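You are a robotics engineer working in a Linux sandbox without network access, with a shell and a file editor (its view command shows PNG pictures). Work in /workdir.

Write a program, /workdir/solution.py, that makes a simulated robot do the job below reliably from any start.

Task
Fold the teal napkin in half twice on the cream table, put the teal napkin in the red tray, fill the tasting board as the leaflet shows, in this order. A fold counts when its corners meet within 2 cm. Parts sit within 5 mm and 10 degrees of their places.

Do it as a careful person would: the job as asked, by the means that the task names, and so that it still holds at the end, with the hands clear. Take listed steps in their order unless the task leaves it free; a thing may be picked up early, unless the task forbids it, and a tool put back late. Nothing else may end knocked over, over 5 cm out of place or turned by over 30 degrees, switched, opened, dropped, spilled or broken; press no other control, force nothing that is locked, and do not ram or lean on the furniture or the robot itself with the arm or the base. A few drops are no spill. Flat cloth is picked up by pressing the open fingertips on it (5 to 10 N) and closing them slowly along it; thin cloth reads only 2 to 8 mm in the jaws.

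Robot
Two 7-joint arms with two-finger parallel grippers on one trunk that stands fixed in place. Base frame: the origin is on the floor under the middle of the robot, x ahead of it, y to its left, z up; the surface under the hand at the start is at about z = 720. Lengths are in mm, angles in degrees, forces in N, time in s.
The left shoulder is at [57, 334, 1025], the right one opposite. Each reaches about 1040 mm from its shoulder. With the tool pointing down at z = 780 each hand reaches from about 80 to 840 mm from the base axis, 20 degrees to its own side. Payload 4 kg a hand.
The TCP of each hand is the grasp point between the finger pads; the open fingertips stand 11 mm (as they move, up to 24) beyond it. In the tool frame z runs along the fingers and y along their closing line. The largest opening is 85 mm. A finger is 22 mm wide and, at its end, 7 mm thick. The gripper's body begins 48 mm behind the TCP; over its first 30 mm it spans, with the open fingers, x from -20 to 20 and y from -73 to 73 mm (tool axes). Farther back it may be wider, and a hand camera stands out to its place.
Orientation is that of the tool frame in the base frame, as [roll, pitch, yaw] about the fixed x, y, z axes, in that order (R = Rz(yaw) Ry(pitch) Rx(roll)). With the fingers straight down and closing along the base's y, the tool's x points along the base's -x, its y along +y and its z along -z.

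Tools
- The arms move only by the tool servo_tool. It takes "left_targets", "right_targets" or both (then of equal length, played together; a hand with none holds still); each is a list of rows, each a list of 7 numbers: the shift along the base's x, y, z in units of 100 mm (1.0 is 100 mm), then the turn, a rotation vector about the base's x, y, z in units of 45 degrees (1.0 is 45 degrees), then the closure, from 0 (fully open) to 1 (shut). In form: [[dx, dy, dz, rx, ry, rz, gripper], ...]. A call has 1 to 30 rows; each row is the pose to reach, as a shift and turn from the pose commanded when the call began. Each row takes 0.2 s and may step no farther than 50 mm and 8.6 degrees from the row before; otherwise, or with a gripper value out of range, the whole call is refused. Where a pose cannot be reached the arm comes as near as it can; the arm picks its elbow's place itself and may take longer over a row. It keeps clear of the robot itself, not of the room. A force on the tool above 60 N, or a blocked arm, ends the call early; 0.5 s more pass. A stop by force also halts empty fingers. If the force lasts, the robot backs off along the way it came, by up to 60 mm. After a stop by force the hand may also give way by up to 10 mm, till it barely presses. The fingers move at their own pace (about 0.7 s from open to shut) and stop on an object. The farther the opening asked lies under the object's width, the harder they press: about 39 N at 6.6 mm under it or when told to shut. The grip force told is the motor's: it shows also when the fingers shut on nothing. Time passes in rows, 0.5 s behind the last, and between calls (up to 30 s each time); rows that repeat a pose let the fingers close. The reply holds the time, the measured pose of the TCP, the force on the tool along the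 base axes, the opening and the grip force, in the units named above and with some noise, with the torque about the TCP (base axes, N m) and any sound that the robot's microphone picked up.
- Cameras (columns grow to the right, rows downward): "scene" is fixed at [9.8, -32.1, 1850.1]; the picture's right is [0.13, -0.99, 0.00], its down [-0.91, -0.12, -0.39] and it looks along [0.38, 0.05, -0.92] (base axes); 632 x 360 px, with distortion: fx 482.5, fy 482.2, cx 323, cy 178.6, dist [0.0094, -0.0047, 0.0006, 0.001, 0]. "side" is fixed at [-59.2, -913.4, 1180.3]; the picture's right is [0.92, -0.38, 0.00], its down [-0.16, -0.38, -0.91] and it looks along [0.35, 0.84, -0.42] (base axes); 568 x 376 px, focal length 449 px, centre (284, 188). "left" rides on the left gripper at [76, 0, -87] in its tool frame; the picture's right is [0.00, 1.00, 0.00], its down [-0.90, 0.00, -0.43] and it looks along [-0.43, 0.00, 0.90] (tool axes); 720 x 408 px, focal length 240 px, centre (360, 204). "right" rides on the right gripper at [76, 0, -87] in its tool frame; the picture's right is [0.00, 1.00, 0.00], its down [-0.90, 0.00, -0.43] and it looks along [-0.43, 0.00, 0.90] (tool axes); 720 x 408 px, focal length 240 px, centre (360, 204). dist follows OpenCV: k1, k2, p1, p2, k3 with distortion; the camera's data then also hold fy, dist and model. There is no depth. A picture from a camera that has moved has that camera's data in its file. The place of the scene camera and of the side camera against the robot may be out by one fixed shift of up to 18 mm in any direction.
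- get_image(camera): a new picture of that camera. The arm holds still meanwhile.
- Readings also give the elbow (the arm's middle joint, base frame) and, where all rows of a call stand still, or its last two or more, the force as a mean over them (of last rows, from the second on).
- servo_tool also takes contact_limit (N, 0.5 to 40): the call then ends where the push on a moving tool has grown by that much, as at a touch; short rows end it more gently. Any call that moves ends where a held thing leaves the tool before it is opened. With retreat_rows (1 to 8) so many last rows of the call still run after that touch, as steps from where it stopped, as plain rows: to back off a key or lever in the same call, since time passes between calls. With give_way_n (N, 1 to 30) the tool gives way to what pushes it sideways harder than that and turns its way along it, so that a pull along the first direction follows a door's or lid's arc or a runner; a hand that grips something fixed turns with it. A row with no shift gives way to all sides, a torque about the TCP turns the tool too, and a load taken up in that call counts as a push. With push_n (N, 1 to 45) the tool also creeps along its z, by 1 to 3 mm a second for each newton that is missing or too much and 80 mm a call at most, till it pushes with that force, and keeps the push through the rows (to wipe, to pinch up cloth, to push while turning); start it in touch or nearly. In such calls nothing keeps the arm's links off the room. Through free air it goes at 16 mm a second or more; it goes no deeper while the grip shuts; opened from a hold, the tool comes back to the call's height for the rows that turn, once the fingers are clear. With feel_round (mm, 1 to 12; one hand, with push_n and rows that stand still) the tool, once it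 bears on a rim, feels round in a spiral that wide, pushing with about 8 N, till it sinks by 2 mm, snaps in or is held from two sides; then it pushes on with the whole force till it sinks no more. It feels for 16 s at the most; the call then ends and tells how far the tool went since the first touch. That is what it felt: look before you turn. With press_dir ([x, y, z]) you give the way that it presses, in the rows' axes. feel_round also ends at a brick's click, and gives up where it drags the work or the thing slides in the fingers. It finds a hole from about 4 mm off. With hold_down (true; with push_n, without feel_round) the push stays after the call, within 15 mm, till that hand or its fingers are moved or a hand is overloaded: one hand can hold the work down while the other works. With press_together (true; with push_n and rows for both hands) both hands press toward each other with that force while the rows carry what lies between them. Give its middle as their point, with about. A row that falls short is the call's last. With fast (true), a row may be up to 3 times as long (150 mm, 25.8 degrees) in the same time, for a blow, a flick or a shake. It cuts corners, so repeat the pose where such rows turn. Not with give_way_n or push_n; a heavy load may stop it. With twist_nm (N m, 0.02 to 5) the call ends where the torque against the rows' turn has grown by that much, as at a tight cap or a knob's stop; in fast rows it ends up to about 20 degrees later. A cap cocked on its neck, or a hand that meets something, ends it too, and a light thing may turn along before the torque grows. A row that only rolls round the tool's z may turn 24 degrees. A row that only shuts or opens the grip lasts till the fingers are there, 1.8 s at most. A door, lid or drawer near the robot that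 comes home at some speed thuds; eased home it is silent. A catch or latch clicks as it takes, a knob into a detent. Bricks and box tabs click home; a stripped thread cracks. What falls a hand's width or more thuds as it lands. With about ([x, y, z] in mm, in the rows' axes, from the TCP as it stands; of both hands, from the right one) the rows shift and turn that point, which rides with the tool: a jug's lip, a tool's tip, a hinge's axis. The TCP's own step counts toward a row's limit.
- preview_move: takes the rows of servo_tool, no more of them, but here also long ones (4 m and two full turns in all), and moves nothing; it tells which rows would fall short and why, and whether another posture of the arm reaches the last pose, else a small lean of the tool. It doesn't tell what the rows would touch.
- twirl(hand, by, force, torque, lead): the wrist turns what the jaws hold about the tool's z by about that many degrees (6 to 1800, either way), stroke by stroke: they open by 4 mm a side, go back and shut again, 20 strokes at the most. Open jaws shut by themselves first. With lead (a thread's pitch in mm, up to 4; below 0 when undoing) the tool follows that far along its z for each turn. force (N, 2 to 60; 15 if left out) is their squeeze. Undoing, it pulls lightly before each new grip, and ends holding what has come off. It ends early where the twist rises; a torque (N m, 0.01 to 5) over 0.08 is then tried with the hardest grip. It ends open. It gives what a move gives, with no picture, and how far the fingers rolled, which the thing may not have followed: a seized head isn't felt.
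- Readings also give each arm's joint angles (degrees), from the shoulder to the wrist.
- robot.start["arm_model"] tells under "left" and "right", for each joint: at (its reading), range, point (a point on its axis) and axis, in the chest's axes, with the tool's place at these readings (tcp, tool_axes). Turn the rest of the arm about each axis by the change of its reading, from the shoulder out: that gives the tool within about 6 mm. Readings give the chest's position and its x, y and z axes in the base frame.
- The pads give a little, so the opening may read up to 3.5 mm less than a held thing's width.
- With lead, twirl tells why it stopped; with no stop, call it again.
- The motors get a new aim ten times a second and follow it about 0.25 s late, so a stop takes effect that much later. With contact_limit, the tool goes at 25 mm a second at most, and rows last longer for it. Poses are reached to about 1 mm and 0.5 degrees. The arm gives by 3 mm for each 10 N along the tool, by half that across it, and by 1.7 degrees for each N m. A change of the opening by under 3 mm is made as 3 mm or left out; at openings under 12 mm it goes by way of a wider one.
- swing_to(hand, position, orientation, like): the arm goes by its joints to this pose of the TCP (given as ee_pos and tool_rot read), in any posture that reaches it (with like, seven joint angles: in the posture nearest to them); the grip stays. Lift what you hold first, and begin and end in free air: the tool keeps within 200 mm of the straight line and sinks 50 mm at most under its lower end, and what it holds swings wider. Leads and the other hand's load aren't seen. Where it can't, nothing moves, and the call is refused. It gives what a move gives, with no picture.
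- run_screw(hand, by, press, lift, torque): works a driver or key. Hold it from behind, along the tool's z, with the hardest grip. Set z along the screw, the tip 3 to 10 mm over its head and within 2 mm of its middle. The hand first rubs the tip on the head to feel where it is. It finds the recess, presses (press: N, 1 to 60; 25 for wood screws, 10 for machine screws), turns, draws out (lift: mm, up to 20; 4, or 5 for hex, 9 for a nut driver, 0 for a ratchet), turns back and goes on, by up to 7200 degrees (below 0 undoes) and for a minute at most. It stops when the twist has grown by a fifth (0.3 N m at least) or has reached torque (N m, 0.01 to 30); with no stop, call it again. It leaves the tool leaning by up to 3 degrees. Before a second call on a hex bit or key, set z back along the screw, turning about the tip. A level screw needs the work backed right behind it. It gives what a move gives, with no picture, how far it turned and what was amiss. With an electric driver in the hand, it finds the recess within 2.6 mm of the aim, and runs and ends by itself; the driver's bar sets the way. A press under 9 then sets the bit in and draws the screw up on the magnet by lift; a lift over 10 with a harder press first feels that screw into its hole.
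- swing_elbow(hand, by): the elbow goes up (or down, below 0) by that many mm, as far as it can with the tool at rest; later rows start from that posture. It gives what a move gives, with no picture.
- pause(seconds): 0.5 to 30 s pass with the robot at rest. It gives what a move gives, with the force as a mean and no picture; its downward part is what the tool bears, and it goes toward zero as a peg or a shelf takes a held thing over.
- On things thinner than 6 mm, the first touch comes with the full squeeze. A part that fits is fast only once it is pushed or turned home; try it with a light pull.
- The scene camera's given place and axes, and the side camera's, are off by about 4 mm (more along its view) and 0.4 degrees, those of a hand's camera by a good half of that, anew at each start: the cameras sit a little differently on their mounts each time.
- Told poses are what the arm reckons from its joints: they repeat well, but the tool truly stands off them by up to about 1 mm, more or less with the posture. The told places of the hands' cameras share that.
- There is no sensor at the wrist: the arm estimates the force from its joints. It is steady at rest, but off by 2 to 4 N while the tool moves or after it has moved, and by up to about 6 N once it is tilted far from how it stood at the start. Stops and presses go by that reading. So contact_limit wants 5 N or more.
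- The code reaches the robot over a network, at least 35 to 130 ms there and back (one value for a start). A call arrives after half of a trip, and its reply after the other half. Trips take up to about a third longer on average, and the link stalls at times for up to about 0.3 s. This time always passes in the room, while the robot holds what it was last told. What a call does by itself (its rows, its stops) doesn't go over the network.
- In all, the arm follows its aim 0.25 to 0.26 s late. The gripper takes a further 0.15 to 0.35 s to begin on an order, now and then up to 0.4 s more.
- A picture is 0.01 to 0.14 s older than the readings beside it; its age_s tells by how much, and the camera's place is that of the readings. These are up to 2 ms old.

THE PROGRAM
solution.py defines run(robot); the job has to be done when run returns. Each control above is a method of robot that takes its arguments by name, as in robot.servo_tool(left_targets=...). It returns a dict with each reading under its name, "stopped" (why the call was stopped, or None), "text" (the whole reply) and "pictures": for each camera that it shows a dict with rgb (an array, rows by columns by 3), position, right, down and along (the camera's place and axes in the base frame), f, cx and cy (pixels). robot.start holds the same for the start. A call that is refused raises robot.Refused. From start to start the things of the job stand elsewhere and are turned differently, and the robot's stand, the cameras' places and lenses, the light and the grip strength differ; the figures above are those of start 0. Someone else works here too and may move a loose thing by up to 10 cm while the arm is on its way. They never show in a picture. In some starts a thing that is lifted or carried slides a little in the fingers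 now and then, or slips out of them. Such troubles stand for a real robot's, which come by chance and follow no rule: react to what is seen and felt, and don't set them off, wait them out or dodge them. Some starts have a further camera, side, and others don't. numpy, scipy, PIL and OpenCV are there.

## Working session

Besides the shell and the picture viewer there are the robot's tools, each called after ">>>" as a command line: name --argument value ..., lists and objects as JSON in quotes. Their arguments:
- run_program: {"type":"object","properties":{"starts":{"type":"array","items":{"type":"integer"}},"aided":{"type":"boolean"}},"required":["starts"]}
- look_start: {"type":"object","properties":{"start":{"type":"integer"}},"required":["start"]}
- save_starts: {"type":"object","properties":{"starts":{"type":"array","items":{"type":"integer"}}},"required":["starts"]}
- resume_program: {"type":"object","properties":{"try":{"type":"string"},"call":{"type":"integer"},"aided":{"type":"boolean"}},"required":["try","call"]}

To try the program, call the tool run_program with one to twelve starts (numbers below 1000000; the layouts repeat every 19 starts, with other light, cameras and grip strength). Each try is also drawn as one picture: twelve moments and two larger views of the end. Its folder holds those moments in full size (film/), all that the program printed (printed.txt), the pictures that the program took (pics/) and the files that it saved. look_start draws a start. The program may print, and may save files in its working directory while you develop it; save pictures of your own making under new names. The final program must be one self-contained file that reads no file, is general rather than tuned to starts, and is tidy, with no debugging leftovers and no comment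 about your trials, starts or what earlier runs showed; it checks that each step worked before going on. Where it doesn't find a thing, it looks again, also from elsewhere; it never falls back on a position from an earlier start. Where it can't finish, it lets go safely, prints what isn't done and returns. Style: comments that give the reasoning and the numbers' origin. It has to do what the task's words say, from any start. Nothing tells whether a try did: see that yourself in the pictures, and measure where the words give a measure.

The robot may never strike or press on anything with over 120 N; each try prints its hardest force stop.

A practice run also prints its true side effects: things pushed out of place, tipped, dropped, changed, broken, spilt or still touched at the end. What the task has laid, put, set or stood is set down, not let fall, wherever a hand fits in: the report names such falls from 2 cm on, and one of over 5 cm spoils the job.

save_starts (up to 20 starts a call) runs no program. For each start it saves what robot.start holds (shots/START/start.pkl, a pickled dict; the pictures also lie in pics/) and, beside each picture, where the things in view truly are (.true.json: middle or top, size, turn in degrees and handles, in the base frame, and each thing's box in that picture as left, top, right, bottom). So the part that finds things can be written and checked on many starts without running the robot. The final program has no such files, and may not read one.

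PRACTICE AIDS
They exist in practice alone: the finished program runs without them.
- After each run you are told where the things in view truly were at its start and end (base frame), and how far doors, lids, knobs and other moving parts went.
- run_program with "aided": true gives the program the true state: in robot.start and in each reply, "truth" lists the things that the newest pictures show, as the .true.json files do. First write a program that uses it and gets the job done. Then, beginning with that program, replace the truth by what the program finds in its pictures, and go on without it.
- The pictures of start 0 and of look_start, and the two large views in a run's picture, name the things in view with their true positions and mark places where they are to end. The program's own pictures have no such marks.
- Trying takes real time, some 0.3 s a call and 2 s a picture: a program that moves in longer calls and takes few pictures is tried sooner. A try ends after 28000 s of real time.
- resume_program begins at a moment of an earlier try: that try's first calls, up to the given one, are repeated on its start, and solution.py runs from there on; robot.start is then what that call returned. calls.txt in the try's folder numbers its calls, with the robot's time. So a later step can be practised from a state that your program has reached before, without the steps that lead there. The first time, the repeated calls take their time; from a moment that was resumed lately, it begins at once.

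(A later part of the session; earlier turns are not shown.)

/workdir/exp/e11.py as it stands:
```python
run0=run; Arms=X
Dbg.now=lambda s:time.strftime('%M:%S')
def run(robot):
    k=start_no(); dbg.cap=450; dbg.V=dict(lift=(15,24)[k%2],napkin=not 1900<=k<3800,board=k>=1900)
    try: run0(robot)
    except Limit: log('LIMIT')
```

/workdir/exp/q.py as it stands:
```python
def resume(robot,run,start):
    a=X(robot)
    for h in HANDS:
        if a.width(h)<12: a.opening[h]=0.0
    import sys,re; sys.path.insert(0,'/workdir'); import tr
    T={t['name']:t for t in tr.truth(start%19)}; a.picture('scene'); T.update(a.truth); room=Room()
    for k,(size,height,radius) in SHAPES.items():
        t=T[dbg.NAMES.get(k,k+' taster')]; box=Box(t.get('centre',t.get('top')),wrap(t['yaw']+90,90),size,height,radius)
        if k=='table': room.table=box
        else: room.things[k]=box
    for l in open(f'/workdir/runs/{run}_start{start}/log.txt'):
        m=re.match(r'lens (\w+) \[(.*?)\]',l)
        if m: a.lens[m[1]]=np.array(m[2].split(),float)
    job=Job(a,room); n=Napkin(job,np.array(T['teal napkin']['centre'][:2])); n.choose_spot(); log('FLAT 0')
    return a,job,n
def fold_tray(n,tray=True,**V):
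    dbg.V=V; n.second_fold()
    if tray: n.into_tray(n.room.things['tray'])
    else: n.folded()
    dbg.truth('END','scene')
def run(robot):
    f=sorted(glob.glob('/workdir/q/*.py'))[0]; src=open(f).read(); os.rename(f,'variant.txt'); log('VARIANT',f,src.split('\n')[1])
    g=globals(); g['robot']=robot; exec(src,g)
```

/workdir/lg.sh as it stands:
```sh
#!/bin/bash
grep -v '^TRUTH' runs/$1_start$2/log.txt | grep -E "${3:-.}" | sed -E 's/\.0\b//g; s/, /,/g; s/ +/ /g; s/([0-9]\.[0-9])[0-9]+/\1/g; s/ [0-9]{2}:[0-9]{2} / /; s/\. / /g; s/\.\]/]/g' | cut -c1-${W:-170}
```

View /workdir/view/m.png

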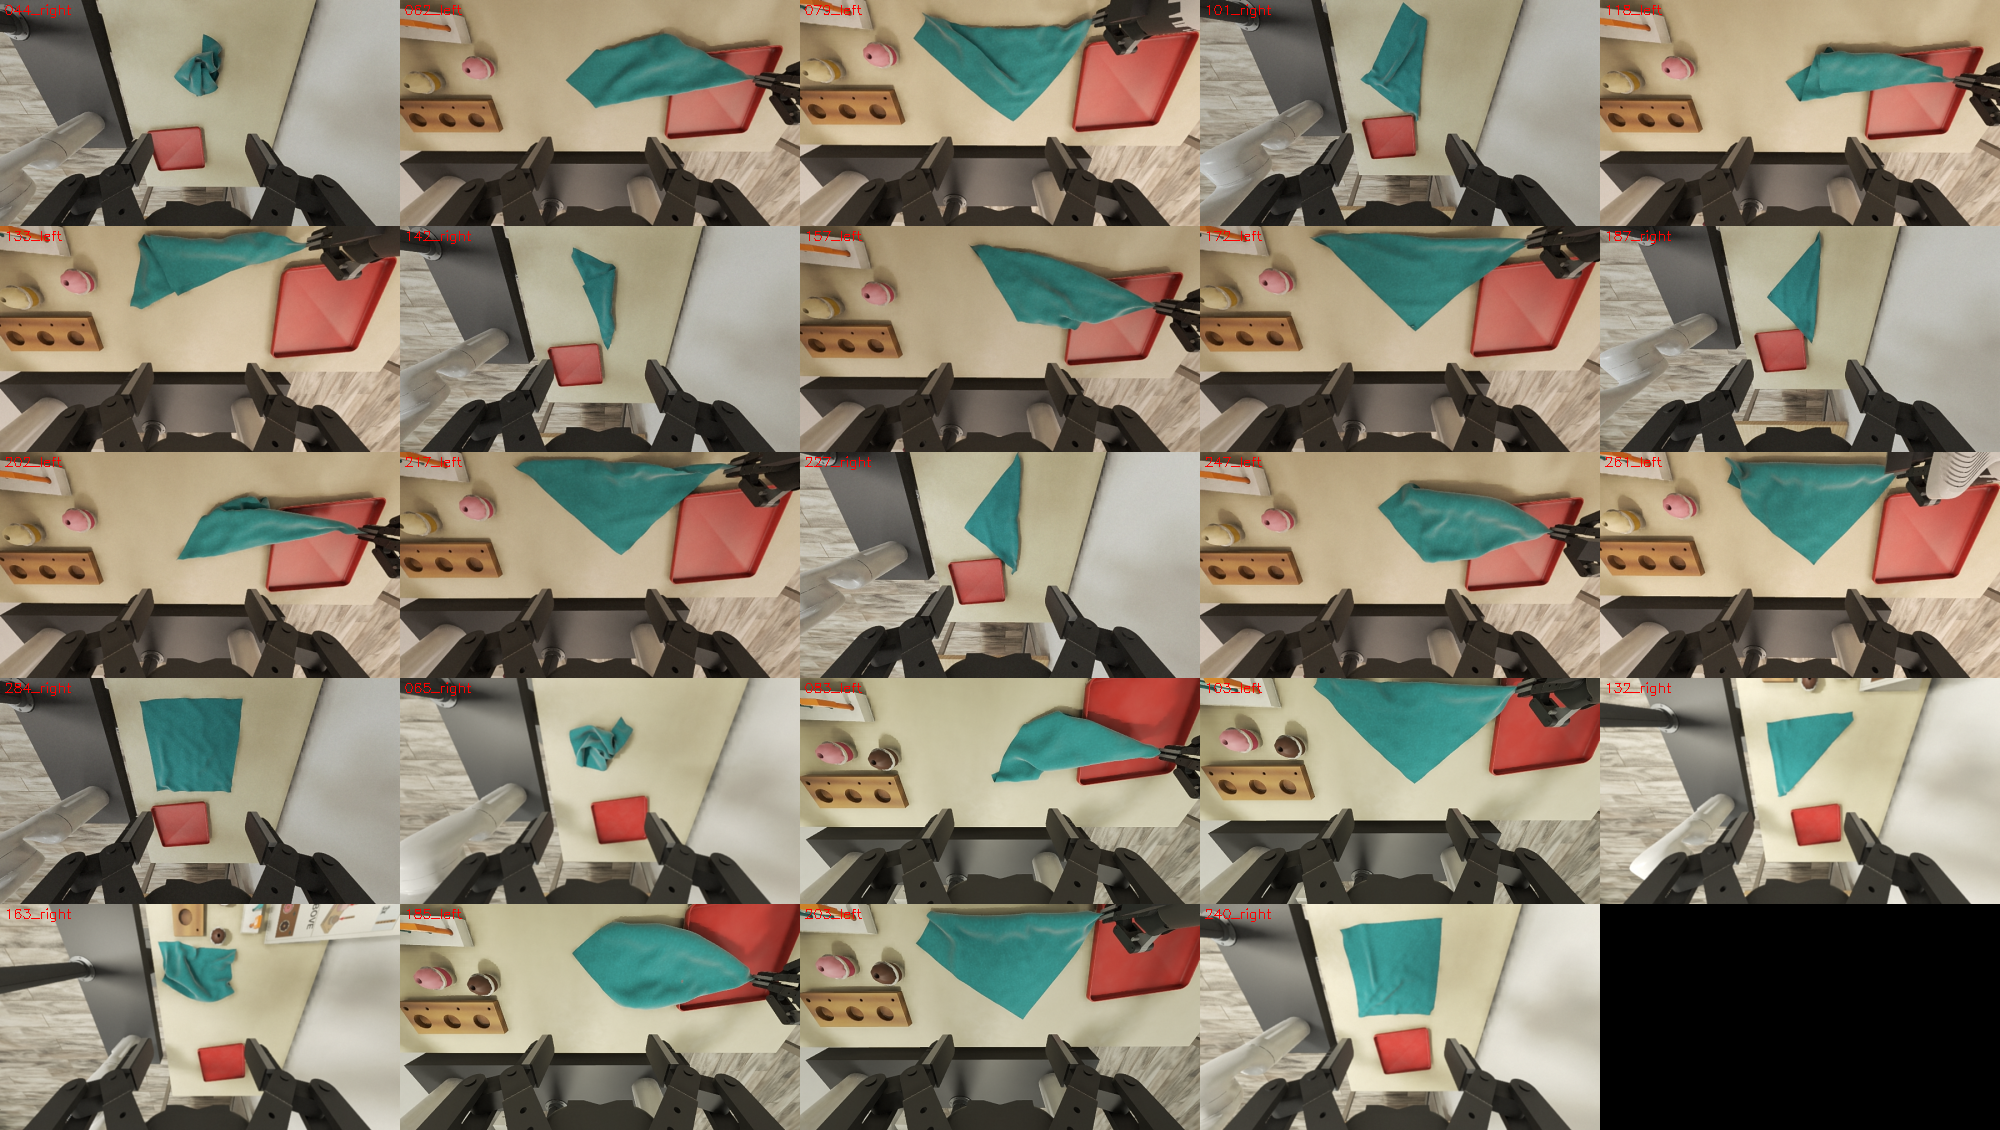

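```bash
cd /workdir; ls runs/057_start76/pics | sed -n '14,24p' | tr '\n' ' '; for s in 79 81; do echo; echo == $s; W=260 ./lg.sh 057 $s 'spot|look|fan|tent|pinch|SETB|TEXT|flat|trailed|smooth|STOP|found tray'; done
```

```text
007_left.png 008_right.json 008_right.png 011_right.json 011_right.png 015_right.json 015_right.png 017_left.json 017_left.png 021_left.json 021_left.png 
== 79
 found tray 0.9 [ 441 -414] err [1.3 1.3] -0.1
 found tray 0.9 [ 441 -414] err [0.9 0.9] -0.2
 found tray 0.9 [ 441 -414] err [1.3 1.3] 0.1
 found tray 9.0 [ 441 -414] err [1.1 1.1] 0.1
spot [ 450 -150]
 found tray 0.9 [ 442 -413] err [1.6 1.6] -0.4
 found tray 0.8 [ 446 -485] err [ 4.2 10.4] -0.4
104.4 #50 look [[497,-67,723],[520,-173,721],[522,-272,721],[367,-143,721]] d 108 99 202 151 x 207 156 top 781 open 0.2
 pinch right [503.4 -84.9 745.1] -75 [ 0 -0] op 34 w 1.9 41.1
152.4 #65 fan [[445,-533,789],[414,-369,721],[503,-204,722],[463,-246,729]] d 180 187 58 294 x 341 133 top 799 open 0.2
SETBACK the first grip was not on a corner
167.9 #71 look [[454,-538,726],[416,-369,721],[503,-204,722],[463,-245,729]] d 173 187 58 293 x 338 133 top 773 open 0.2
 pinch right [ 488.9 -213.7 744.8] -146 [0 0] op 34 w 1.6 40.5
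206.5 #85 fan [[413,-212,726],[343,-325,725],[445,-532,784],[478,-301,725]] d 133 238 241 110 x 327 137 top 784 open 0.2
 pinch left [ 461.9 -178.4 750.4] 232 [ 0 -0] op 34 w 2.9 17.8
250.7 #100 tent [[486,-59,725],[350,-158,732],[525,-380,769],[349,-153,721]] d 168 285 291 166 x 326 12 top 769 open 0.4
 pinch left [ 376.9 -156.7 744.2] 182 [ 0 -0] op 46 w 1.6 40.2
 flat False -1
SETBACK the arm fell short of its aim
293.4 #118 look [[588,30,722],[284,-2,728],[302,-297,750],[596,-272,734]] d 306 296 295 302 x 435 413 top 750 open 0.8
 smooth right 49 4.2
SETBACK the arm fell short of its aim
310.6 #125 look [[588,30,722],[284,-2,728],[298,-297,742],[596,-272,737]] d 306 296 299 302 x 438 413 top 746 open 0.8
 smooth right 47 0
STOP servo_tool stopped in row 1 (right hand): the force on the tool passed its limit at 60 N (the readings are from after the stop); the commanded pose is now the measured one
SETBACK stopped in row 1 (right hand): the force on the tool passed its limit at 60 N (the readings are from after the stop); the commanded pose is now the measured one
323.9 #131 look [[588,30,722],[283,-2,727],[300,-301,743],[595,-273,738]] d 307 300 296 304 x 439 413 top 746 open 0.8
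 smooth right 47 6.8
SETBACK the arm fell short of its aim
347.7 #138 look [[568,18,722],[265,-17,726],[286,-323,737],[593,-276,734]] d 305 307 311 295 x 443 418 top 744 open 0.9
 smooth right 72 4.2
 smooth left 74 1.7
398.9 #162 look [[583,-10,722],[273,-13,724],[304,-312,748],[599,-285,735]] d 310 302 297 276 x 412 425 top 748 open 0.8
 smooth right 69 4.5
SETBACK the arm fell short of its aim
421.4 #169 look [[565,-25,722],[259,-34,724],[280,-338,743],[580,-296,735]] d 306 305 303 272 x 424 414 top 745 open 0.8
 smooth right 72 4.7
SETBACK the arm fell short of its aim
443.7 #176 look [[549,-30,721],[244,-47,724],[270,-347,743],[567,-296,735]] d 305 302 301 267 x 423 408 top 745 open 0.8
 pinch right [525.2 -49.7 743.3] -139 [-0 0] op 46 w 1.9 40.3
TEXT 467.4 ['left hand out of reach,approached as far as the arm can: row 3 (row 3: the arm would meet the other arm; short by 18 mm and 7 degrees)[[103,226,1430],[294,-81,1270]]']
SETBACK the arm fell short of its aim
TEXT 468.9 ['left hand out of reach,approached as far as the arm can: row 1 (row 1: the arm would meet the other arm; short by 39 mm and 0 degrees)[[104,226,1430],[294,-81,1270]]']
486.3 #191 look [[550,-28,721],[250,-44,725],[270,-347,743],[567,-297,735]] d 300 304 301 270 x 425 406 top 746 open 0.8

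== 81
 found tray 0.8 [ 419 -352] err [-1.9 4.1] 0
 found tray 0.9 [ 420 -355] err [-0.6 1.4] 0.7
 found tray 0.9 [ 423 -356] err [1.7 0.1] 0.5
 found tray 9.0 [ 422 -355] err [0.6 0.8] 0.5
spot [450 -70]
 found tray 0.9 [ 420 -353] err [-0.8 3 ] 0.4
 found tray 0.9 [ 419 -399] err [-0.5 2 ] -0.1
100.1 #50 look [[556,-10,721],[589,-93,721],[606,-191,728],[436,-125,723]] d 89 100 182 166 x 188 156 top 782 open 0.2
 pinch right [562.4 -27 744.4] -68 [0 0] op 34 w 2 24
133.9 #64 fan [[444,-448,789],[391,-248,721],[506,-38,721],[424,-253,724]] d 218 239 230 207 x 420 34 top 789 open 0.4
 pinch left [514.7 -55.1 744.4] 88 [-0 0] op 34 w 2.4 15.1
181.2 #80 tent [[575,-345,752],[393,-113,721],[594,91,721],[390,-130,721]] d 296 286 301 285 x 438 17 top 752 open 0.4
 pinch left [ 417.1 -121.4 743.6] 182 [0 0] op 46 w 2 42.6
 flat False -1
208.8 #91 trailed [[301,-216,745],[310,80,721],[600,92,721],[522,-191,721]] d 297 290 294 224 x 430 344 top 746 open 0.8
235.2 #103 look [[284,-212,734],[295,86,721],[599,91,721],[521,-192,721]] d 298 304 294 238 x 437 358 top 744 open 0.9
 pinch right [573.6 70.6 743.9] -135 [6 6] op 46 w 2 43
 pinch left [331.4 71.3 743 ] 129 [-0 -0] op 46 w 1.2 42.7
 flat True 1
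STOP servo_tool stopped in row 29 (left hand): the held thing left the tool; the commanded pose is now the measured one
SETBACK stopped in row 29 (left hand): the held thing left the tool; the commanded pose is now the measured one
292.6 #126 look [[474,-15,732],[476,-69,721],[447,-109,733],[362,-35,729]] d 55 51 113 114 x 98 119 top 791 open 0.1
 pinch right [414.6 13.9 747.4] -63 [0 0] op 34 w 1.6 42.9
327.4 #140 fan [[501,-143,721],[388,-242,721],[480,-348,732],[421,-305,729]] d 150 141 73 181 x 206 72 top 805 open 0.2
SETBACK the first grip was not on a corner
343.9 #148 look [[501,-143,721],[387,-242,721],[484,-346,725],[419,-305,730]] d 151 142 77 182 x 204 71 top 768 open 0.2
 pinch right [ 495.7 -158.9 743 ] -95 [ 0 -0] op 34 w 1.6 42.6
378.1 #162 fan [[444,-448,781],[497,-209,724],[451,-62,725],[537,-203,725]] d 251 154 165 268 x 390 40 top 796 open 0.2
 pinch left [434.6 -82.3 747.1] 233 [-0 -0] op 34 w 2 18.7
421.1 #177 tent [[576,-311,744],[397,-88,750],[584,91,722],[394,-96,725]] d 286 260 267 282 x 403 26 top 776 open 0.3
SETBACK no second corner shows
437.6 #185 look [[570,-316,724],[394,-87,751],[584,91,722],[391,-94,725]] d 290 262 267 285 x 407 27 top 770 open 0.4
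 pinch right [584.9 75 743.3] -269 [ 0 -0] op 34 w 2 42.3
482.2 #200 fan [[444,-31,722],[469,-220,724],[444,-448,783],[460,-188,725]] d 191 237 267 158 x 421 33 top 797 open 0.3
 pinch left [456 -45.1 746.1] 126 [0 0] op 34 w 28.8 28.5
STOP servo_tool stopped in row 11 (left hand): the held thing left the tool; the commanded pose is now the measured one
SETBACK stopped in row 11 (left hand): the held thing left the tool; the commanded pose is now the measured one
519.7 #219 look [[458,-195,724],[460,-286,737],[417,-282,765],[445,-267,725]] d 92 51 51 73 x 105 27 top 782 open 0.1
```

```bash
cd /workdir && ls && wc -l src/*.py exp/common.py exp/e11.py exp/q.py && cat build.sh
```

```text
__pycache__
af.py
build.sh
crop.py
ds.py
ed.py
exp
f2.sh
fs.py
geo.py
ld.py
lg.sh
m1.py
mock.py
mont.py
pics
pk.py
q
runs
shots
solution.py
spots.py
src
src_043
src_045
src_056
ss.py
start0
t1.py
t2.py
t3.py
t4.py
t5.py
t6.py
tr.py
tv.py
view
   360 src/a_motion.py
   204 src/b_room.py
   195 src/c_find.py
   124 src/d_outline.py
   243 src/e_cloth.py
   451 src/f_napkin.py
    51 src/f_tray.py
   302 src/g_parts.py
    43 src/h_run.py
    63 exp/common.py
     6 exp/e11.py
    23 exp/q.py
  2065 total
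#!/bin/bash
cd /workdir; cat src/*.py > solution.py; for f in "$@"; do cat exp/$f.py >> solution.py; done; python3 -m py_compile solution.py; date
```

```bash
cd /workdir && cat src/f_napkin.py
```

```text
class Napkin(Cloth):
    """Spreads the napkin, folds it twice and lays it in the tray."""

    def __init__(self, job, centre):
        super().__init__(job, centre)
        self.spine = None   # once it is folded twice: the direction from its middle to the last fold
        self.spot = None    # the square of free table on which it is to lie flat
        self.tail = None    # where a corner lies that is known to be a true one
        self.tried = []     # places in the heap that were no good to start from
        self.relaid = 0
        self.deadline = 1400.0

    def choose_spot(self):
        """Chooses the square nearest to the robot's middle that leaves room for the hands beside the board and rack.

        The tray and the tasters can be moved out of its way; it gives way to the tasters where that costs little.
        """
        x, rim = max(self.room.near_edge + SIDE / 2 + 20, 450.0), np.linspace(-1, 1, 15) * SIDE / 2

        def leftmost(without, room):
            for y in np.arange(-20.0, -400, -5):
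                hem = np.stack([x + rim, np.full(len(rim), y + SIDE / 2)], 1)
                if all(self.room.gap(hem - [0, inside], without).min() > room for inside in (0, 70, 140)):
                    break
            return y

        y, generous = leftmost(FLAVOURS + ("tray",), 55), leftmost(("tray",), 55)
        self.spot = Box((x, generous if generous > max(y - 70, -190) else y), 0, (SIDE, SIDE), 0)
        dbg.log('spot', self.spot.centre)  #D

    def work_area(self):
        """The spot and the strip between it and the table's near edge."""
        strip = self.spot.centre[0] - SIDE / 2 - self.room.near_edge
        return Box(self.spot.centre - [strip / 2, 0], 0, (SIDE + strip, SIDE), 0)

    # ---- spreading

    def look_left(self, over, height=340.0):
        return Outline(self.job.view("left", over, height, 180), self.room)

    def fan_out(self):
        """Trails the napkin from the right hand, so that the corner farthest from it lies free at the tail."""
        spot, length = self.spot, np.sqrt(2) * SIDE - 15 - self.grip["right"][0]
        tail = np.array([445.0, spot.centre[1] + 50])   # no farther out, or the left hand could not reach it
        end = self.held_at("right", at(tail - [0, length + 10], TABLE + 55), 90)
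        self.trail({"right": end}, -spot.axes[1], self.over_table(length, length, 55))
        outline = self.look_left(tail - [0, 80])
        dbg.cloth('fan', outline, self.tips("right"))  #D
        return outline

    def take_hem(self, tail):
        """Pinches a hem of the tail's corner; gives the span of cloth between the hands, and that hem's skew to it."""
        # The far hem is the better one: the larger flap then comes to lie on top.
        k = max((0, 1), key=lambda k: min(tail.lengths[k], 100) + 15 * np.sign(tail.legs[k][0] - tail.legs[1 - k][0]))
        inward = perp(tail.legs[k]) * np.sign(perp(tail.legs[k]) @ tail.inward)
        along = np.clip(tail.lengths[k] - 25, 50, 110)
        pose = self.pinch_pose("left", tail.p + along * tail.legs[k] + HEM_DEPTH * inward, bearing(inward))
        self.job.travel("left", pose.shifted(60 * UP))
        self.pinch_at("left", pose, bearing(inward))
        # What the fingers cover and gather does not count.
        inset = self.grip["right"][0] / np.sqrt(2)
        span = np.hypot(SIDE - along - PINCH_OPENING / 2 - inset, SIDE - HEM_DEPTH - 11 - inset) - 8
        dbg.log('  hem', k, np.round(tail.lengths), 'span', round(span))  #D
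        return span, 30 * np.sign(perp(self.tips("right")[:2] - pose.p[:2]) @ inward)

    def tent(self, tail):
        """Trails the napkin from the right hand's corner and from the tail; it falls into two flaps, each with a corner.

        Held by a hem of the tail, the flaps are unequal, and the larger one's corner stands out as a single layer.
        But a sharp tail is folded along its diagonal, with its two hems on each other, and is held by its tip.
        """
        if 65 < tail.angle < 115 and max(tail.lengths) > 75:
            (span, skew), flap = self.take_hem(tail), 0.78 * SIDE
        else:
            self.take_corner("left", tail, HEAP_CORNER)
            span = min(norm(self.tips("left") - self.tips("right")) + 12, np.sqrt(2) * SIDE - self.grip["left"][0] - self.grip["right"][0])
            skew, flap = 0, 0.73 * SIDE
            dbg.log('  tip span', round(span))  #D
        left = np.array([self.room.near_edge + 330, self.spot.centre[1] + 115 + 25 * (not skew)])
        right = left - [0, span]
        self.trail({"left": self.held_at("left", at(left, self.floor(left) + 12), -90 + skew),
                    "right": self.held_at("right", at(right, self.floor(right) + 12), 90 + 7 * bool(skew))},
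                   heading(0), self.over_edge(flap, left[0], 18))
        self.let_go({"left": 15 * heading(0)})
        outline = self.look_left(left - [110, 0.4 * span])
        dbg.cloth('tent', outline, self.tips("right"))  #D
        return outline

    def open_out(self, corner):
        """Starts from one corner, lays a neighbour of it open, and trails the napkin flat by two corners."""
        self.take_corner("right", corner, HEAP_CORNER)
        outline, held = self.fan_out(), self.tips("right")
        tail = max(outline.corners, key=lambda c: norm(c.p - held[:2]), default=None)
        if tail is None:
            raise Setback("the napkin did not trail out")
        if norm(at(tail.p, TABLE) - held) < 1.1 * SIDE:
            self.tail = tail.p   # what the hand holds is no corner, but what hung lowest is one
            raise Setback("the first grip was not on a corner")
        outline, held = self.tent(tail), self.tips("right")
        tail = max(outline.corners, key=lambda c: norm(c.p - held[:2]), default=tail)
        found = [c for c in outline.corners if 0.68 * SIDE < norm(at(c.p, TABLE) - held) < 1.05 * SIDE
                 and abs(c.angle - 88) < 24 and c.misses(held) < 28 and min(c.lengths) > 20]
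        if not found:
            self.tail = tail.p
            raise Setback("no second corner shows")
        corner = min(found, key=lambda c: abs(c.angle - 90) + c.misses(held) - 0.3 * min(*c.lengths, 50))
        sign = np.sign(perp(corner.p - held[:2]) @ corner.inward)
        # A tail that lies clean belongs to a large flap underneath, whose face is not the one that the hand holds.
        if self.hem_faults(tail, corner) < 25 and min(tail.lengths) > 45:
            self.let_go({"right": 20 * heading(-90)})
            self.lay_flat(tail, corner, sign)
        else:
            self.take_corner("left", corner, FREE_CORNER, 90 - bearing(corner.p - held[:2]), single=True)
            self.lay_flat(None, None, sign)

    def lay_flat(self, left, right, sign):
        """Takes the two ends of a hem and trails the napkin onto the spot: away from the robot if sign is 1."""
        ends = {}
        if left:
            turn = wrap(90 - bearing(left.p - right.p))
            self.job.travel("left", self.job.camera_over("left", left.p + [0, 60], 300, 180))
            self.take_corner("right", right, turn=turn)
            self.take_corner("left", left, turn=turn)
        dbg.log('  flat', bool(left), sign)  #D
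        for hand, side in zip(HANDS, (1, -1)):
            # Each ridge shortens the hem between the hands by about a sixth of the opening that gathered it.
            (depth, opening), outward = self.grip[hand], np.array([sign, side])
            end = self.spot.place(outward * (SIDE / 2 - depth / np.sqrt(2) - np.array([0, opening / 6])))
            ends[hand] = self.held_at(hand, at(end, TABLE + 10), bearing(-outward))
        length = SIDE - 22
        course = self.over_edge(length, end[0], 10) if sign > 0 else self.over_table(length, length, 10)
        self.trail(ends, sign * self.spot.axes[0], course)
        dbg.truth('trailed', 'scene')  #D
        for hand, pose in ends.items():
            self.iron(hand, pose.shifted(-8 * UP))

    @staticmethod
    def hem_faults(a, b):
        """How far, in degrees and millimetres, two corners are from being the ends of one open hem."""
        length = norm(a.p - b.p)
        return abs(a.angle - 90) + abs(b.angle - 90) + a.misses(b.p) + b.misses(a.p) + a.blunt + b.blunt + max(abs(length - SIDE + 5) - 10, 0)

    def neighbours(self, outline):
        """The two corners that are most surely the ends of one hem, as `lay_flat` takes them; or None."""
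        pairs = []
        for a in outline.corners:
            for b in outline.corners:
                way = a.p - b.p
                if way[1] > -60 and self.hem_faults(a, b) < 60:
                    short = sum(max(60 - length, 0) for length in a.lengths + b.lengths)
                    sign = np.sign(perp(way) @ (outline.centre - a.p))
                    cost = self.hem_faults(a, b) + 0.3 * short + 0.2 * abs(wrap(bearing(way) - 90)) - 15 * sign
                    pairs.append((cost, a, b, sign))
        return min(pairs, key=lambda pair: pair[0])[1:] if pairs and outline.area > 0.55 * SIDE ** 2 else None

    def first_corner(self, outline):
        """A true corner is sharp, has straight legs and stands far out of the heap."""
        usual = 75 if outline.area < 0.3 * SIDE ** 2 else 88   # in a heap the corners are arched and look sharper

        def merit(c):
            again = any(norm(c.p - place) < 25 for place in self.tried)
            return min(*c.lengths, 40) + norm(c.p - outline.centre) - abs(c.angle - usual) - 2 * c.blunt + 0.4 * c.p[1] - 200 * again

        corner = max(outline.corners, key=merit, default=None)
        if corner is None:
            corner = Corner(outline.points[np.argmax(outline.points[:, 1])], (heading(-45), heading(-135)), (0, 0))
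        self.tried.append(corner.p)
        return corner

    def spread(self):
        """Works until the napkin lies flat; gives its corners."""
        smoothed = 0
        while self.arms.reply["clock"] < self.deadline:
            outline = self.look()
            corners = outline.square(0)
            dbg.limit()  #D
            try:
                if corners and smoothed < 2 and self.smooth(corners, smoothed):
                    smoothed += 1
                    continue
                # The longer it has taken, the more creases there are that no handling will take out.
                flaw = 6 + len(self.tried) + self.relaid
                if corners and all(a.blunt < flaw and norm(a.p - b.p) > SIDE - 13 - flaw for a, b in zip(corners, corners[1:] + corners[:1])):
                    return corners
                pair, smoothed = self.neighbours(outline), 0
                tail, self.tail = self.tail is not None and outline.corner_near(self.tail, 25), None
                if pair:
                    self.relaid += 2
                    self.lay_flat(*pair)
                else:
                    self.open_out(tail or self.first_corner(outline))
            except Setback as why:
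                dbg.log('SETBACK', why)  #D
                self.put_down(self.spot.centre)
        raise GiveUp("the napkin would not lie flat")

    def smooth(self, corners, again):
        """Flattens creased and curled corners and stretches the shorter diagonal; tells whether there was need.

        Wrinkles along one diagonal shorten the other, and no folds can bring the corners of a rhombus together.
        """
        faulty = [(hand, c) for hand, c in zip(("right", "right", "left", "left"), corners) if c.angle < 80 or c.blunt > 4.5]
        for hand, corner in faulty:
            dbg.log('  smooth', hand, round(corner.angle), round(corner.blunt, 1))  #D
            if corner.blunt > 4.5:
                self.uncurl(hand, corner)
            else:
                pose = self.pinch_pose(hand, corner.p + 30 * corner.inward, bearing(corner.inward))
                self.job.travel(hand, pose.but(opening=0.0).shifted(35 * UP))
                self.iron(hand, pose)
        shorter, longer = sorted([[("right", corners[0].p), ("left", corners[2].p)], [("left", corners[3].p), ("right", corners[1].p)]],
                                 key=lambda pair: norm(pair[0][1] - pair[1][1]))
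        (holder, near), (puller, far) = shorter
        way, short = unit(far - near), norm(longer[0][1] - longer[1][1]) - norm(far - near)
        rhombus = short > (13 if again else 9)
        if rhombus:
            for hand, place in ((holder, near + 45 * way), (puller, far - 45 * way)):
                pose = self.pinch_pose(hand, place, bearing(way), 30.0)
                self.job.travel(hand, pose.shifted(30 * UP))
                now = self.touch(hand, pose)
                if hand == holder:
                    self.arms.play({hand: [now] * 2}, push_n=PINCH_FORCE, press_dir=[0, 0, -1], hold_down=True)
            pull = at((short + 12) * way, 0)
            self.press({puller: [now.shifted(pull * part) for part in (0, 0.25, 0.5, 0.75, 1, 1, 1)]})
            dbg.truth('pulled', 'scene')  #D
            self.press({puller: [now.shifted(pull * part) for part in (0.8, 0.6, 0.5)]})
            self.arms.move({hand: self.arms.pose(hand).shifted(40 * UP) for hand in HANDS}, step=20)
        return rhombus or bool(faulty)

    # ---- folding

    def fold(self, opening, stretch, end):
        """Lifts the fold's line so that both halves hang alike, and draws them over the table's near edge up to x = end.

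        Stretched between the hands, the halves cannot hang askew; drawn over the edge, neither lags behind the other.
        """
        arms, edge = self.arms, self.room.near_edge
        dbg.truth('pinched', 'right')  #D
        taken, left, right = {hand: arms.pose(hand) for hand in HANDS}, self.tips("left"), self.tips("right")
        middle, half, turn = (left + right) / 2, (norm(left - right) + stretch) / 2, 90 - bearing(left - right)
        length = (SIDE - opening) / 2 + 4

        def station(x, height, pitch=30, part=1.0):
            """Both hands' poses. Their fingers point back, as far as reach allows, the way that the cloth will trail."""
            for pitch in sorted(range(0, 46, 3), key=lambda other: abs(other - pitch)):
                poses = {}
                for hand, side in zip(HANDS, (1, -1)):
                    pose = taken[hand].turned(turn * part)
                    pose.lean = pose.lean * [1 - part, 1] - pitch * heading(0)
                    tips = at([x, middle[1]] + side * half * heading(90 - turn * (1 - part)), middle[2] + height)
                    poses[hand] = pose.but(p=tips - TIP * pose.axes[:, 2])
                if all(arms.reaches(hand, pose) for hand, pose in poses.items()):
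                    break
            return poses

        def through(stations, **options):
            self.carry({hand: [poses[hand] for poses in stations] for hand in HANDS}, **options)

        # The hems go down in the gap between the table and the robot's stand, which may be only 50 mm wide.
        # They splay by 20 mm each way, so they first pass the stand's top and then the table's, which is lower.
        dip = max(edge - 50, STAND[0] + 22)
        through([station(middle[0], 20, 0, 0), station(middle[0], 60, 0, 0)], step=20)
        dbg.log('  lifted', dbg.ws())  #D
        through([station(middle[0], length + 45, 0, 0), station(edge + 70, length + 45), station(dip + 24, length + 45)], step=20, rest=3)
        dbg.truth('hang', 'right'); dbg.log('  ', dbg.ws())  #D
        through([station(dip + 24, length - 6), station(dip, length - 10), station(dip, 20)], step=16, rest=2)
        dbg.truth('dipped', 'right')  #D
        through([station(edge + 30, 20), station(edge + 110, 18), station(edge + 190, 14), station(end, 14)], step=14)
        dbg.truth('dragged', 'right')  #D
        self.lay_over(dict.fromkeys(HANDS, heading(0)))
        arms.move({hand: arms.pose(hand).shifted([-28, 90 * side, 60]).but(lean=(0, 0)) for hand, side in zip(HANDS, (1, -1))}, step=25)
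        self.centre = np.array([end - SIDE / 4, middle[1]])

    def pitched(self, hand, like, tips, way, pitch):
        """The pose `like` with its fingertips at `tips`, pointing back against `way` by `pitch` or as reach allows."""
        for pitch in sorted(range(-21, 46, 3), key=lambda other: abs(other - pitch)):
            pose = like.but(lean=(like.lean @ perp(way)) * perp(way) - pitch * way)
            pose.p = tips - TIP * pose.axes[:, 2]
            if self.arms.reaches(hand, pose):
                break
        return pose

    def lay_over(self, ways):
        """Lets go of a fold and rises slantwise along the way that it was drawn, so that its ridge falls forwards."""
        now = {hand: self.arms.pose(hand).but(opening=20.0) for hand in ways}
        self.arms.move(now, rest=2)
        self.arms.move({hand: [now[hand].shifted(at(15 * way, 40)), now[hand].shifted(at(18 * way, 80))] for hand, way in ways.items()}, step=16)

    def first_fold(self, corners):
        right, left = (corners[0].p + corners[1].p) / 2, (corners[2].p + corners[3].p) / 2
        across, grips = unit(left - right), {}
        for hand, hem, side in (("right", right, -1), ("left", left, 1)):
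            grips[hand] = self.pinch_pose(hand, hem - side * HEM_DEPTH * across, bearing(across), 50.0)
            self.job.travel(hand, grips[hand].shifted(50 * UP))
        self.pinch_layers(grips, 1)
        self.fold(50.0, 8, self.spot.centre[0] + SIDE / 4)

    def oblong(self, height=400.0, yaw=-90.0):
        """The rectangle round the folded napkin, its first axis the longer."""
        outline = self.look(height, yaw, TABLE + 4)
        box = outline.rectangle()
        if box.size[0] < box.size[1]:
            box = Box(box.centre, box.yaw + 90, box.size[::-1], 0)
        return box, outline

    def crease(self, start, end):
        """Dabs a fold's loop flat between two places, so that it can no longer roll."""
        yaw, count = self.arms.allowed_yaw("right", (start + end) / 2, bearing(end - start) + 90, 180), round(norm(end - start) / 100)
        poses = [Pose(at(start + (end - start) * (i + 0.5) / count, TABLE + tip_reach(45) + 1), yaw, opening=45.0) for i in range(count)]
        self.job.travel("right", poses[0].shifted(30 * UP))
        for pose in poses:
            self.job.go({"right": [pose.shifted(30 * UP), pose.shifted(8 * UP), pose, pose, pose, pose.shifted(30 * UP)]})

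    def slide(self, box, centre, turn):
        """Presses the wide-open fingertips on the folded napkin, which then slides and turns with them as a whole."""
        yaw = self.arms.allowed_yaw("right", box.centre, box.yaw + 90, 180, -140 - turn / 2)
        pose = Pose(at(box.centre, TABLE + tip_reach(FULL_OPEN) + 3), yaw)
        self.job.travel("right", pose.shifted(16 * UP))
        now = self.touch("right", pose)
        self.arms.move({"right": now.but(p=at(centre, now.p[2]), yaw=now.yaw + turn)}, step=20, push_n=5, press_dir=[0, 0, -1])
        self.job.go({"right": self.arms.pose("right").shifted(60 * UP)})
        self.centre = centre

    def turn_lengthwise(self):
        box, outline = self.oblong(yaw=-180)
        loop = box.centre + (box.size[1] / 2 - 9) * box.axes[1] * np.sign(box.axes[1][0])
        self.crease(loop - box.axes[0] * SIDE / 2, loop + box.axes[0] * SIDE / 2)
        dbg.truth('creased', 'scene')  #D
        # The hands can only work side by side, so the long way must lie along x; the first fold's loop goes to the left.
        self.slide(box, self.spot.centre, wrap(-box.yaw, 180) % 180)

    def second_fold(self):
        box, outline = self.oblong()
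        box.yaw = wrap(box.yaw, 180)
        near, far = (getattr(outline.corner_near(p, 35), "p", p) for p in box.corners()[:2])
        way, grips = unit(far - near), {}
        across = perp(way)
        for hand, side, depth, lean in (("right", -1, *dbg.var('R', (17, 0))), ("left", 1, *dbg.var('L', (21, 21)))):
            # The hands are 12 cm apart, so their cameras face outwards and one has to lean away. That is the one on the
            # first fold: on the loose hems, the lower layer would slide into the gap under a leaning fingertip.
            # It takes 66 mm between the fingers for the lower layer to rise into the ridge too.
            place = outline.edge_towards((near + far) / 2 + SIDE / 4 * across, side * across) - side * depth * across
            pose = Pose(at(place, TABLE + 11 * np.sin(np.radians(lean))), bearing(way) + side * 270, -lean * side * across, dbg.var('op', 66.0))
            grips[hand] = pose.but(p=pose.p - tip_reach(pose.opening) * pose.axes[:, 2])
            self.job.travel(hand, grips[hand].shifted(at(100 * side * across, 150)))
            self.job.go({hand: grips[hand].shifted(40 * UP)})
        # Left to itself, the lower layer rucks up beside a finger and stays partly outside the grip.
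        # So the left hand, where the layers are one, first lifts both into a tent for the right hand to shut on.
        self.pinch_layers({"left": grips["left"]}, 2)
        taken, tips = self.arms.pose("left"), self.tips("left")
        for lift, roll in dbg.var('tent', [(40, 0)]):
            raised = taken.but(lean=taken.lean - roll * across)
            self.carry({"left": raised.but(p=tips + lift * UP - TIP * raised.axes[:, 2])}, step=8)
            dbg.truth('stage', 'right')  #D
        if dbg.var('air', 0):
            for k, (out, opening) in enumerate(dbg.var('bites', [(0, 66), (40, 50)])):
                pose = grips["right"].shifted(at(-out * across, dbg.var('air', 0)))
                way = [pose.but(opening=o, p=pose.p - (tip_reach(o) - tip_reach(pose.opening)) * pose.axes[:, 2]) for o in np.linspace(opening, 0, 7)]
                if k:
                    now = self.arms.pose("right").but(opening=opening).shifted(4 * UP)
                    self.job.go({"right": [now] * 3 + [now.shifted(10 * UP), way[0].shifted(12 * UP)]}, step=15)
                    dbg.truth('stage', 'right')  #D
                self.job.go({"right": way[0]}, step=15)
                self.job.go({"right": way}, rest=2)
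                dbg.log('  pinched', dbg.ws())  #D
                dbg.truth('stage', 'right')  #D
            self.carry({"left": taken.shifted(dbg.var('air', 0) * UP)}, step=8)
        else:
            self.pinch_layers({"right": grips["right"]}, 2)
            self.carry({"left": taken}, step=8)
        self.fold(66.0, dbg.var('stretch', 6.5), max(self.room.near_edge + 191, 480))
        self.spine = heading(0)

    def fold_twice(self):
        def action():
            corners = self.spread()
            dbg.log('FLAT', self.arms.reply['clock'], dbg.now())  #D
            self.first_fold(corners)
            self.turn_lengthwise()
            self.second_fold()
            self.folded()

        try:
            self.job.retry(action, lambda: self.put_down(self.spot.centre))
        finally:
            self.put_down(self.spot.centre)

    # ---- tray

    def folded(self, height=330.0):
        """The rectangle round the twice folded napkin, its first axis towards the last fold."""
        outline = self.look(height, z=TABLE + 6)
        box = outline.rectangle()
        turns = round(wrap(bearing(self.spine) - box.yaw) / 90)
        box = Box(box.centre, box.yaw + 90 * turns, box.size[::-1] if turns % 2 else box.size, 0)
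        self.spine = box.axes[0]
        return box, outline

    def into_tray(self, tray):
        """Draws the napkin over the tray's corner by its own middle, where all layers are one. It never hangs."""
        box, outline = self.folded()
        aside, back, reach = (45, 290, 112) if dbg.var('by', 'corner') != 'spine' else (0, 220, 79)

        def trouble(way):
            stage = tray.centre - back * way
            tight = max(self.room.table.distance(stage) + 110, 0) + max(125 - self.room.gap(stage, ["tray"]), 0)
            tight += norm(self.arms.overreach("right", Pose(at(stage, TABLE + 15), 0)))
            return norm(stage - box.centre) + 10 * tight + 0.3 * abs(wrap(bearing(way) - box.yaw - aside))

        way = min((heading(tray.yaw + aside + 90 * k) for k in range(4)), key=trouble)
        stage = tray.centre - back * way
        for _ in range(3):
            turn = wrap(bearing(way) - box.yaw - aside)
            if abs(turn) < 12 and abs((stage - box.centre) @ perp(way)) < 25 and -15 < (stage - box.centre) @ way < 80:
                break
            self.slide(box, stage, turn)
            self.spine = heading(bearing(way) - aside)
            box, outline = self.folded()
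            dbg.truth('staged'); dbg.log('  turn', round(turn), 'left', round(wrap(bearing(way) - box.yaw - aside)), (stage - box.centre).round())  #D
        out = heading(box.yaw + aside)
        tip = outline.edge_towards(box.centre, out)
        if dbg.var('by', 'corner') == 'ridge':
            ridge = dbg.var('ridge', 24.0)
            place = tip - ridge * out
            pose = self.pinch_pose("right", place, bearing(out), dbg.var('wide', 50.0))
        else:
            # One finger stands on the layers and the other on the table behind the fold, which it pushes up between the pads.
            ridge = dbg.var('ridge', 34.0)
            place = tip + (7 - ridge) / 2 * out
            pose = self.pinch_pose("right", place, bearing(out) + 90, ridge + 7)
            pose.lean -= 2 * out
        self.job.travel("right", pose.shifted(60 * UP))
        if not self.pinch("right", pose, bearing(-out), 4, 5.0):
            raise Setback("the fingers shut on no cloth")
        dbg.truth('spine', 'right')  #D
        # The fingertips pass 20 mm over the rim, and go on as they sink to the tray's floor, to keep the cloth taut.
        end, taken = tray.centre + (reach - ridge) * way, self.arms.pose("right").turned(wrap(bearing(way) - bearing(out)))
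        high, pitch = TABLE + dbg.var('high', 38), dbg.var('pitch', 30)
        course = [(at(place + 8 * out, high), pitch / 3), (at(end - 110 * way, high), pitch), (at(end - 30 * way, high - 8), pitch), (at(end, TABLE + 16), pitch)]
        poses = [self.pitched("right", taken, point, way, pitch) for point, pitch in course]
        self.carry({"right": poses[:2]}, step=14)
        dbg.truth('half', 'right')  #D
        self.carry({"right": poses[2:]}, step=14)
        dbg.truth('drawn', 'right')  #D
        self.lay_over({"right": way})
        self.centre, self.spine = tray.centre, heading(bearing(way) - aside)
        box, outline = self.folded()
        if np.abs(tray.local(outline.points)).max() > 108:
            raise GiveUp("the napkin lies on the tray's rim")
```

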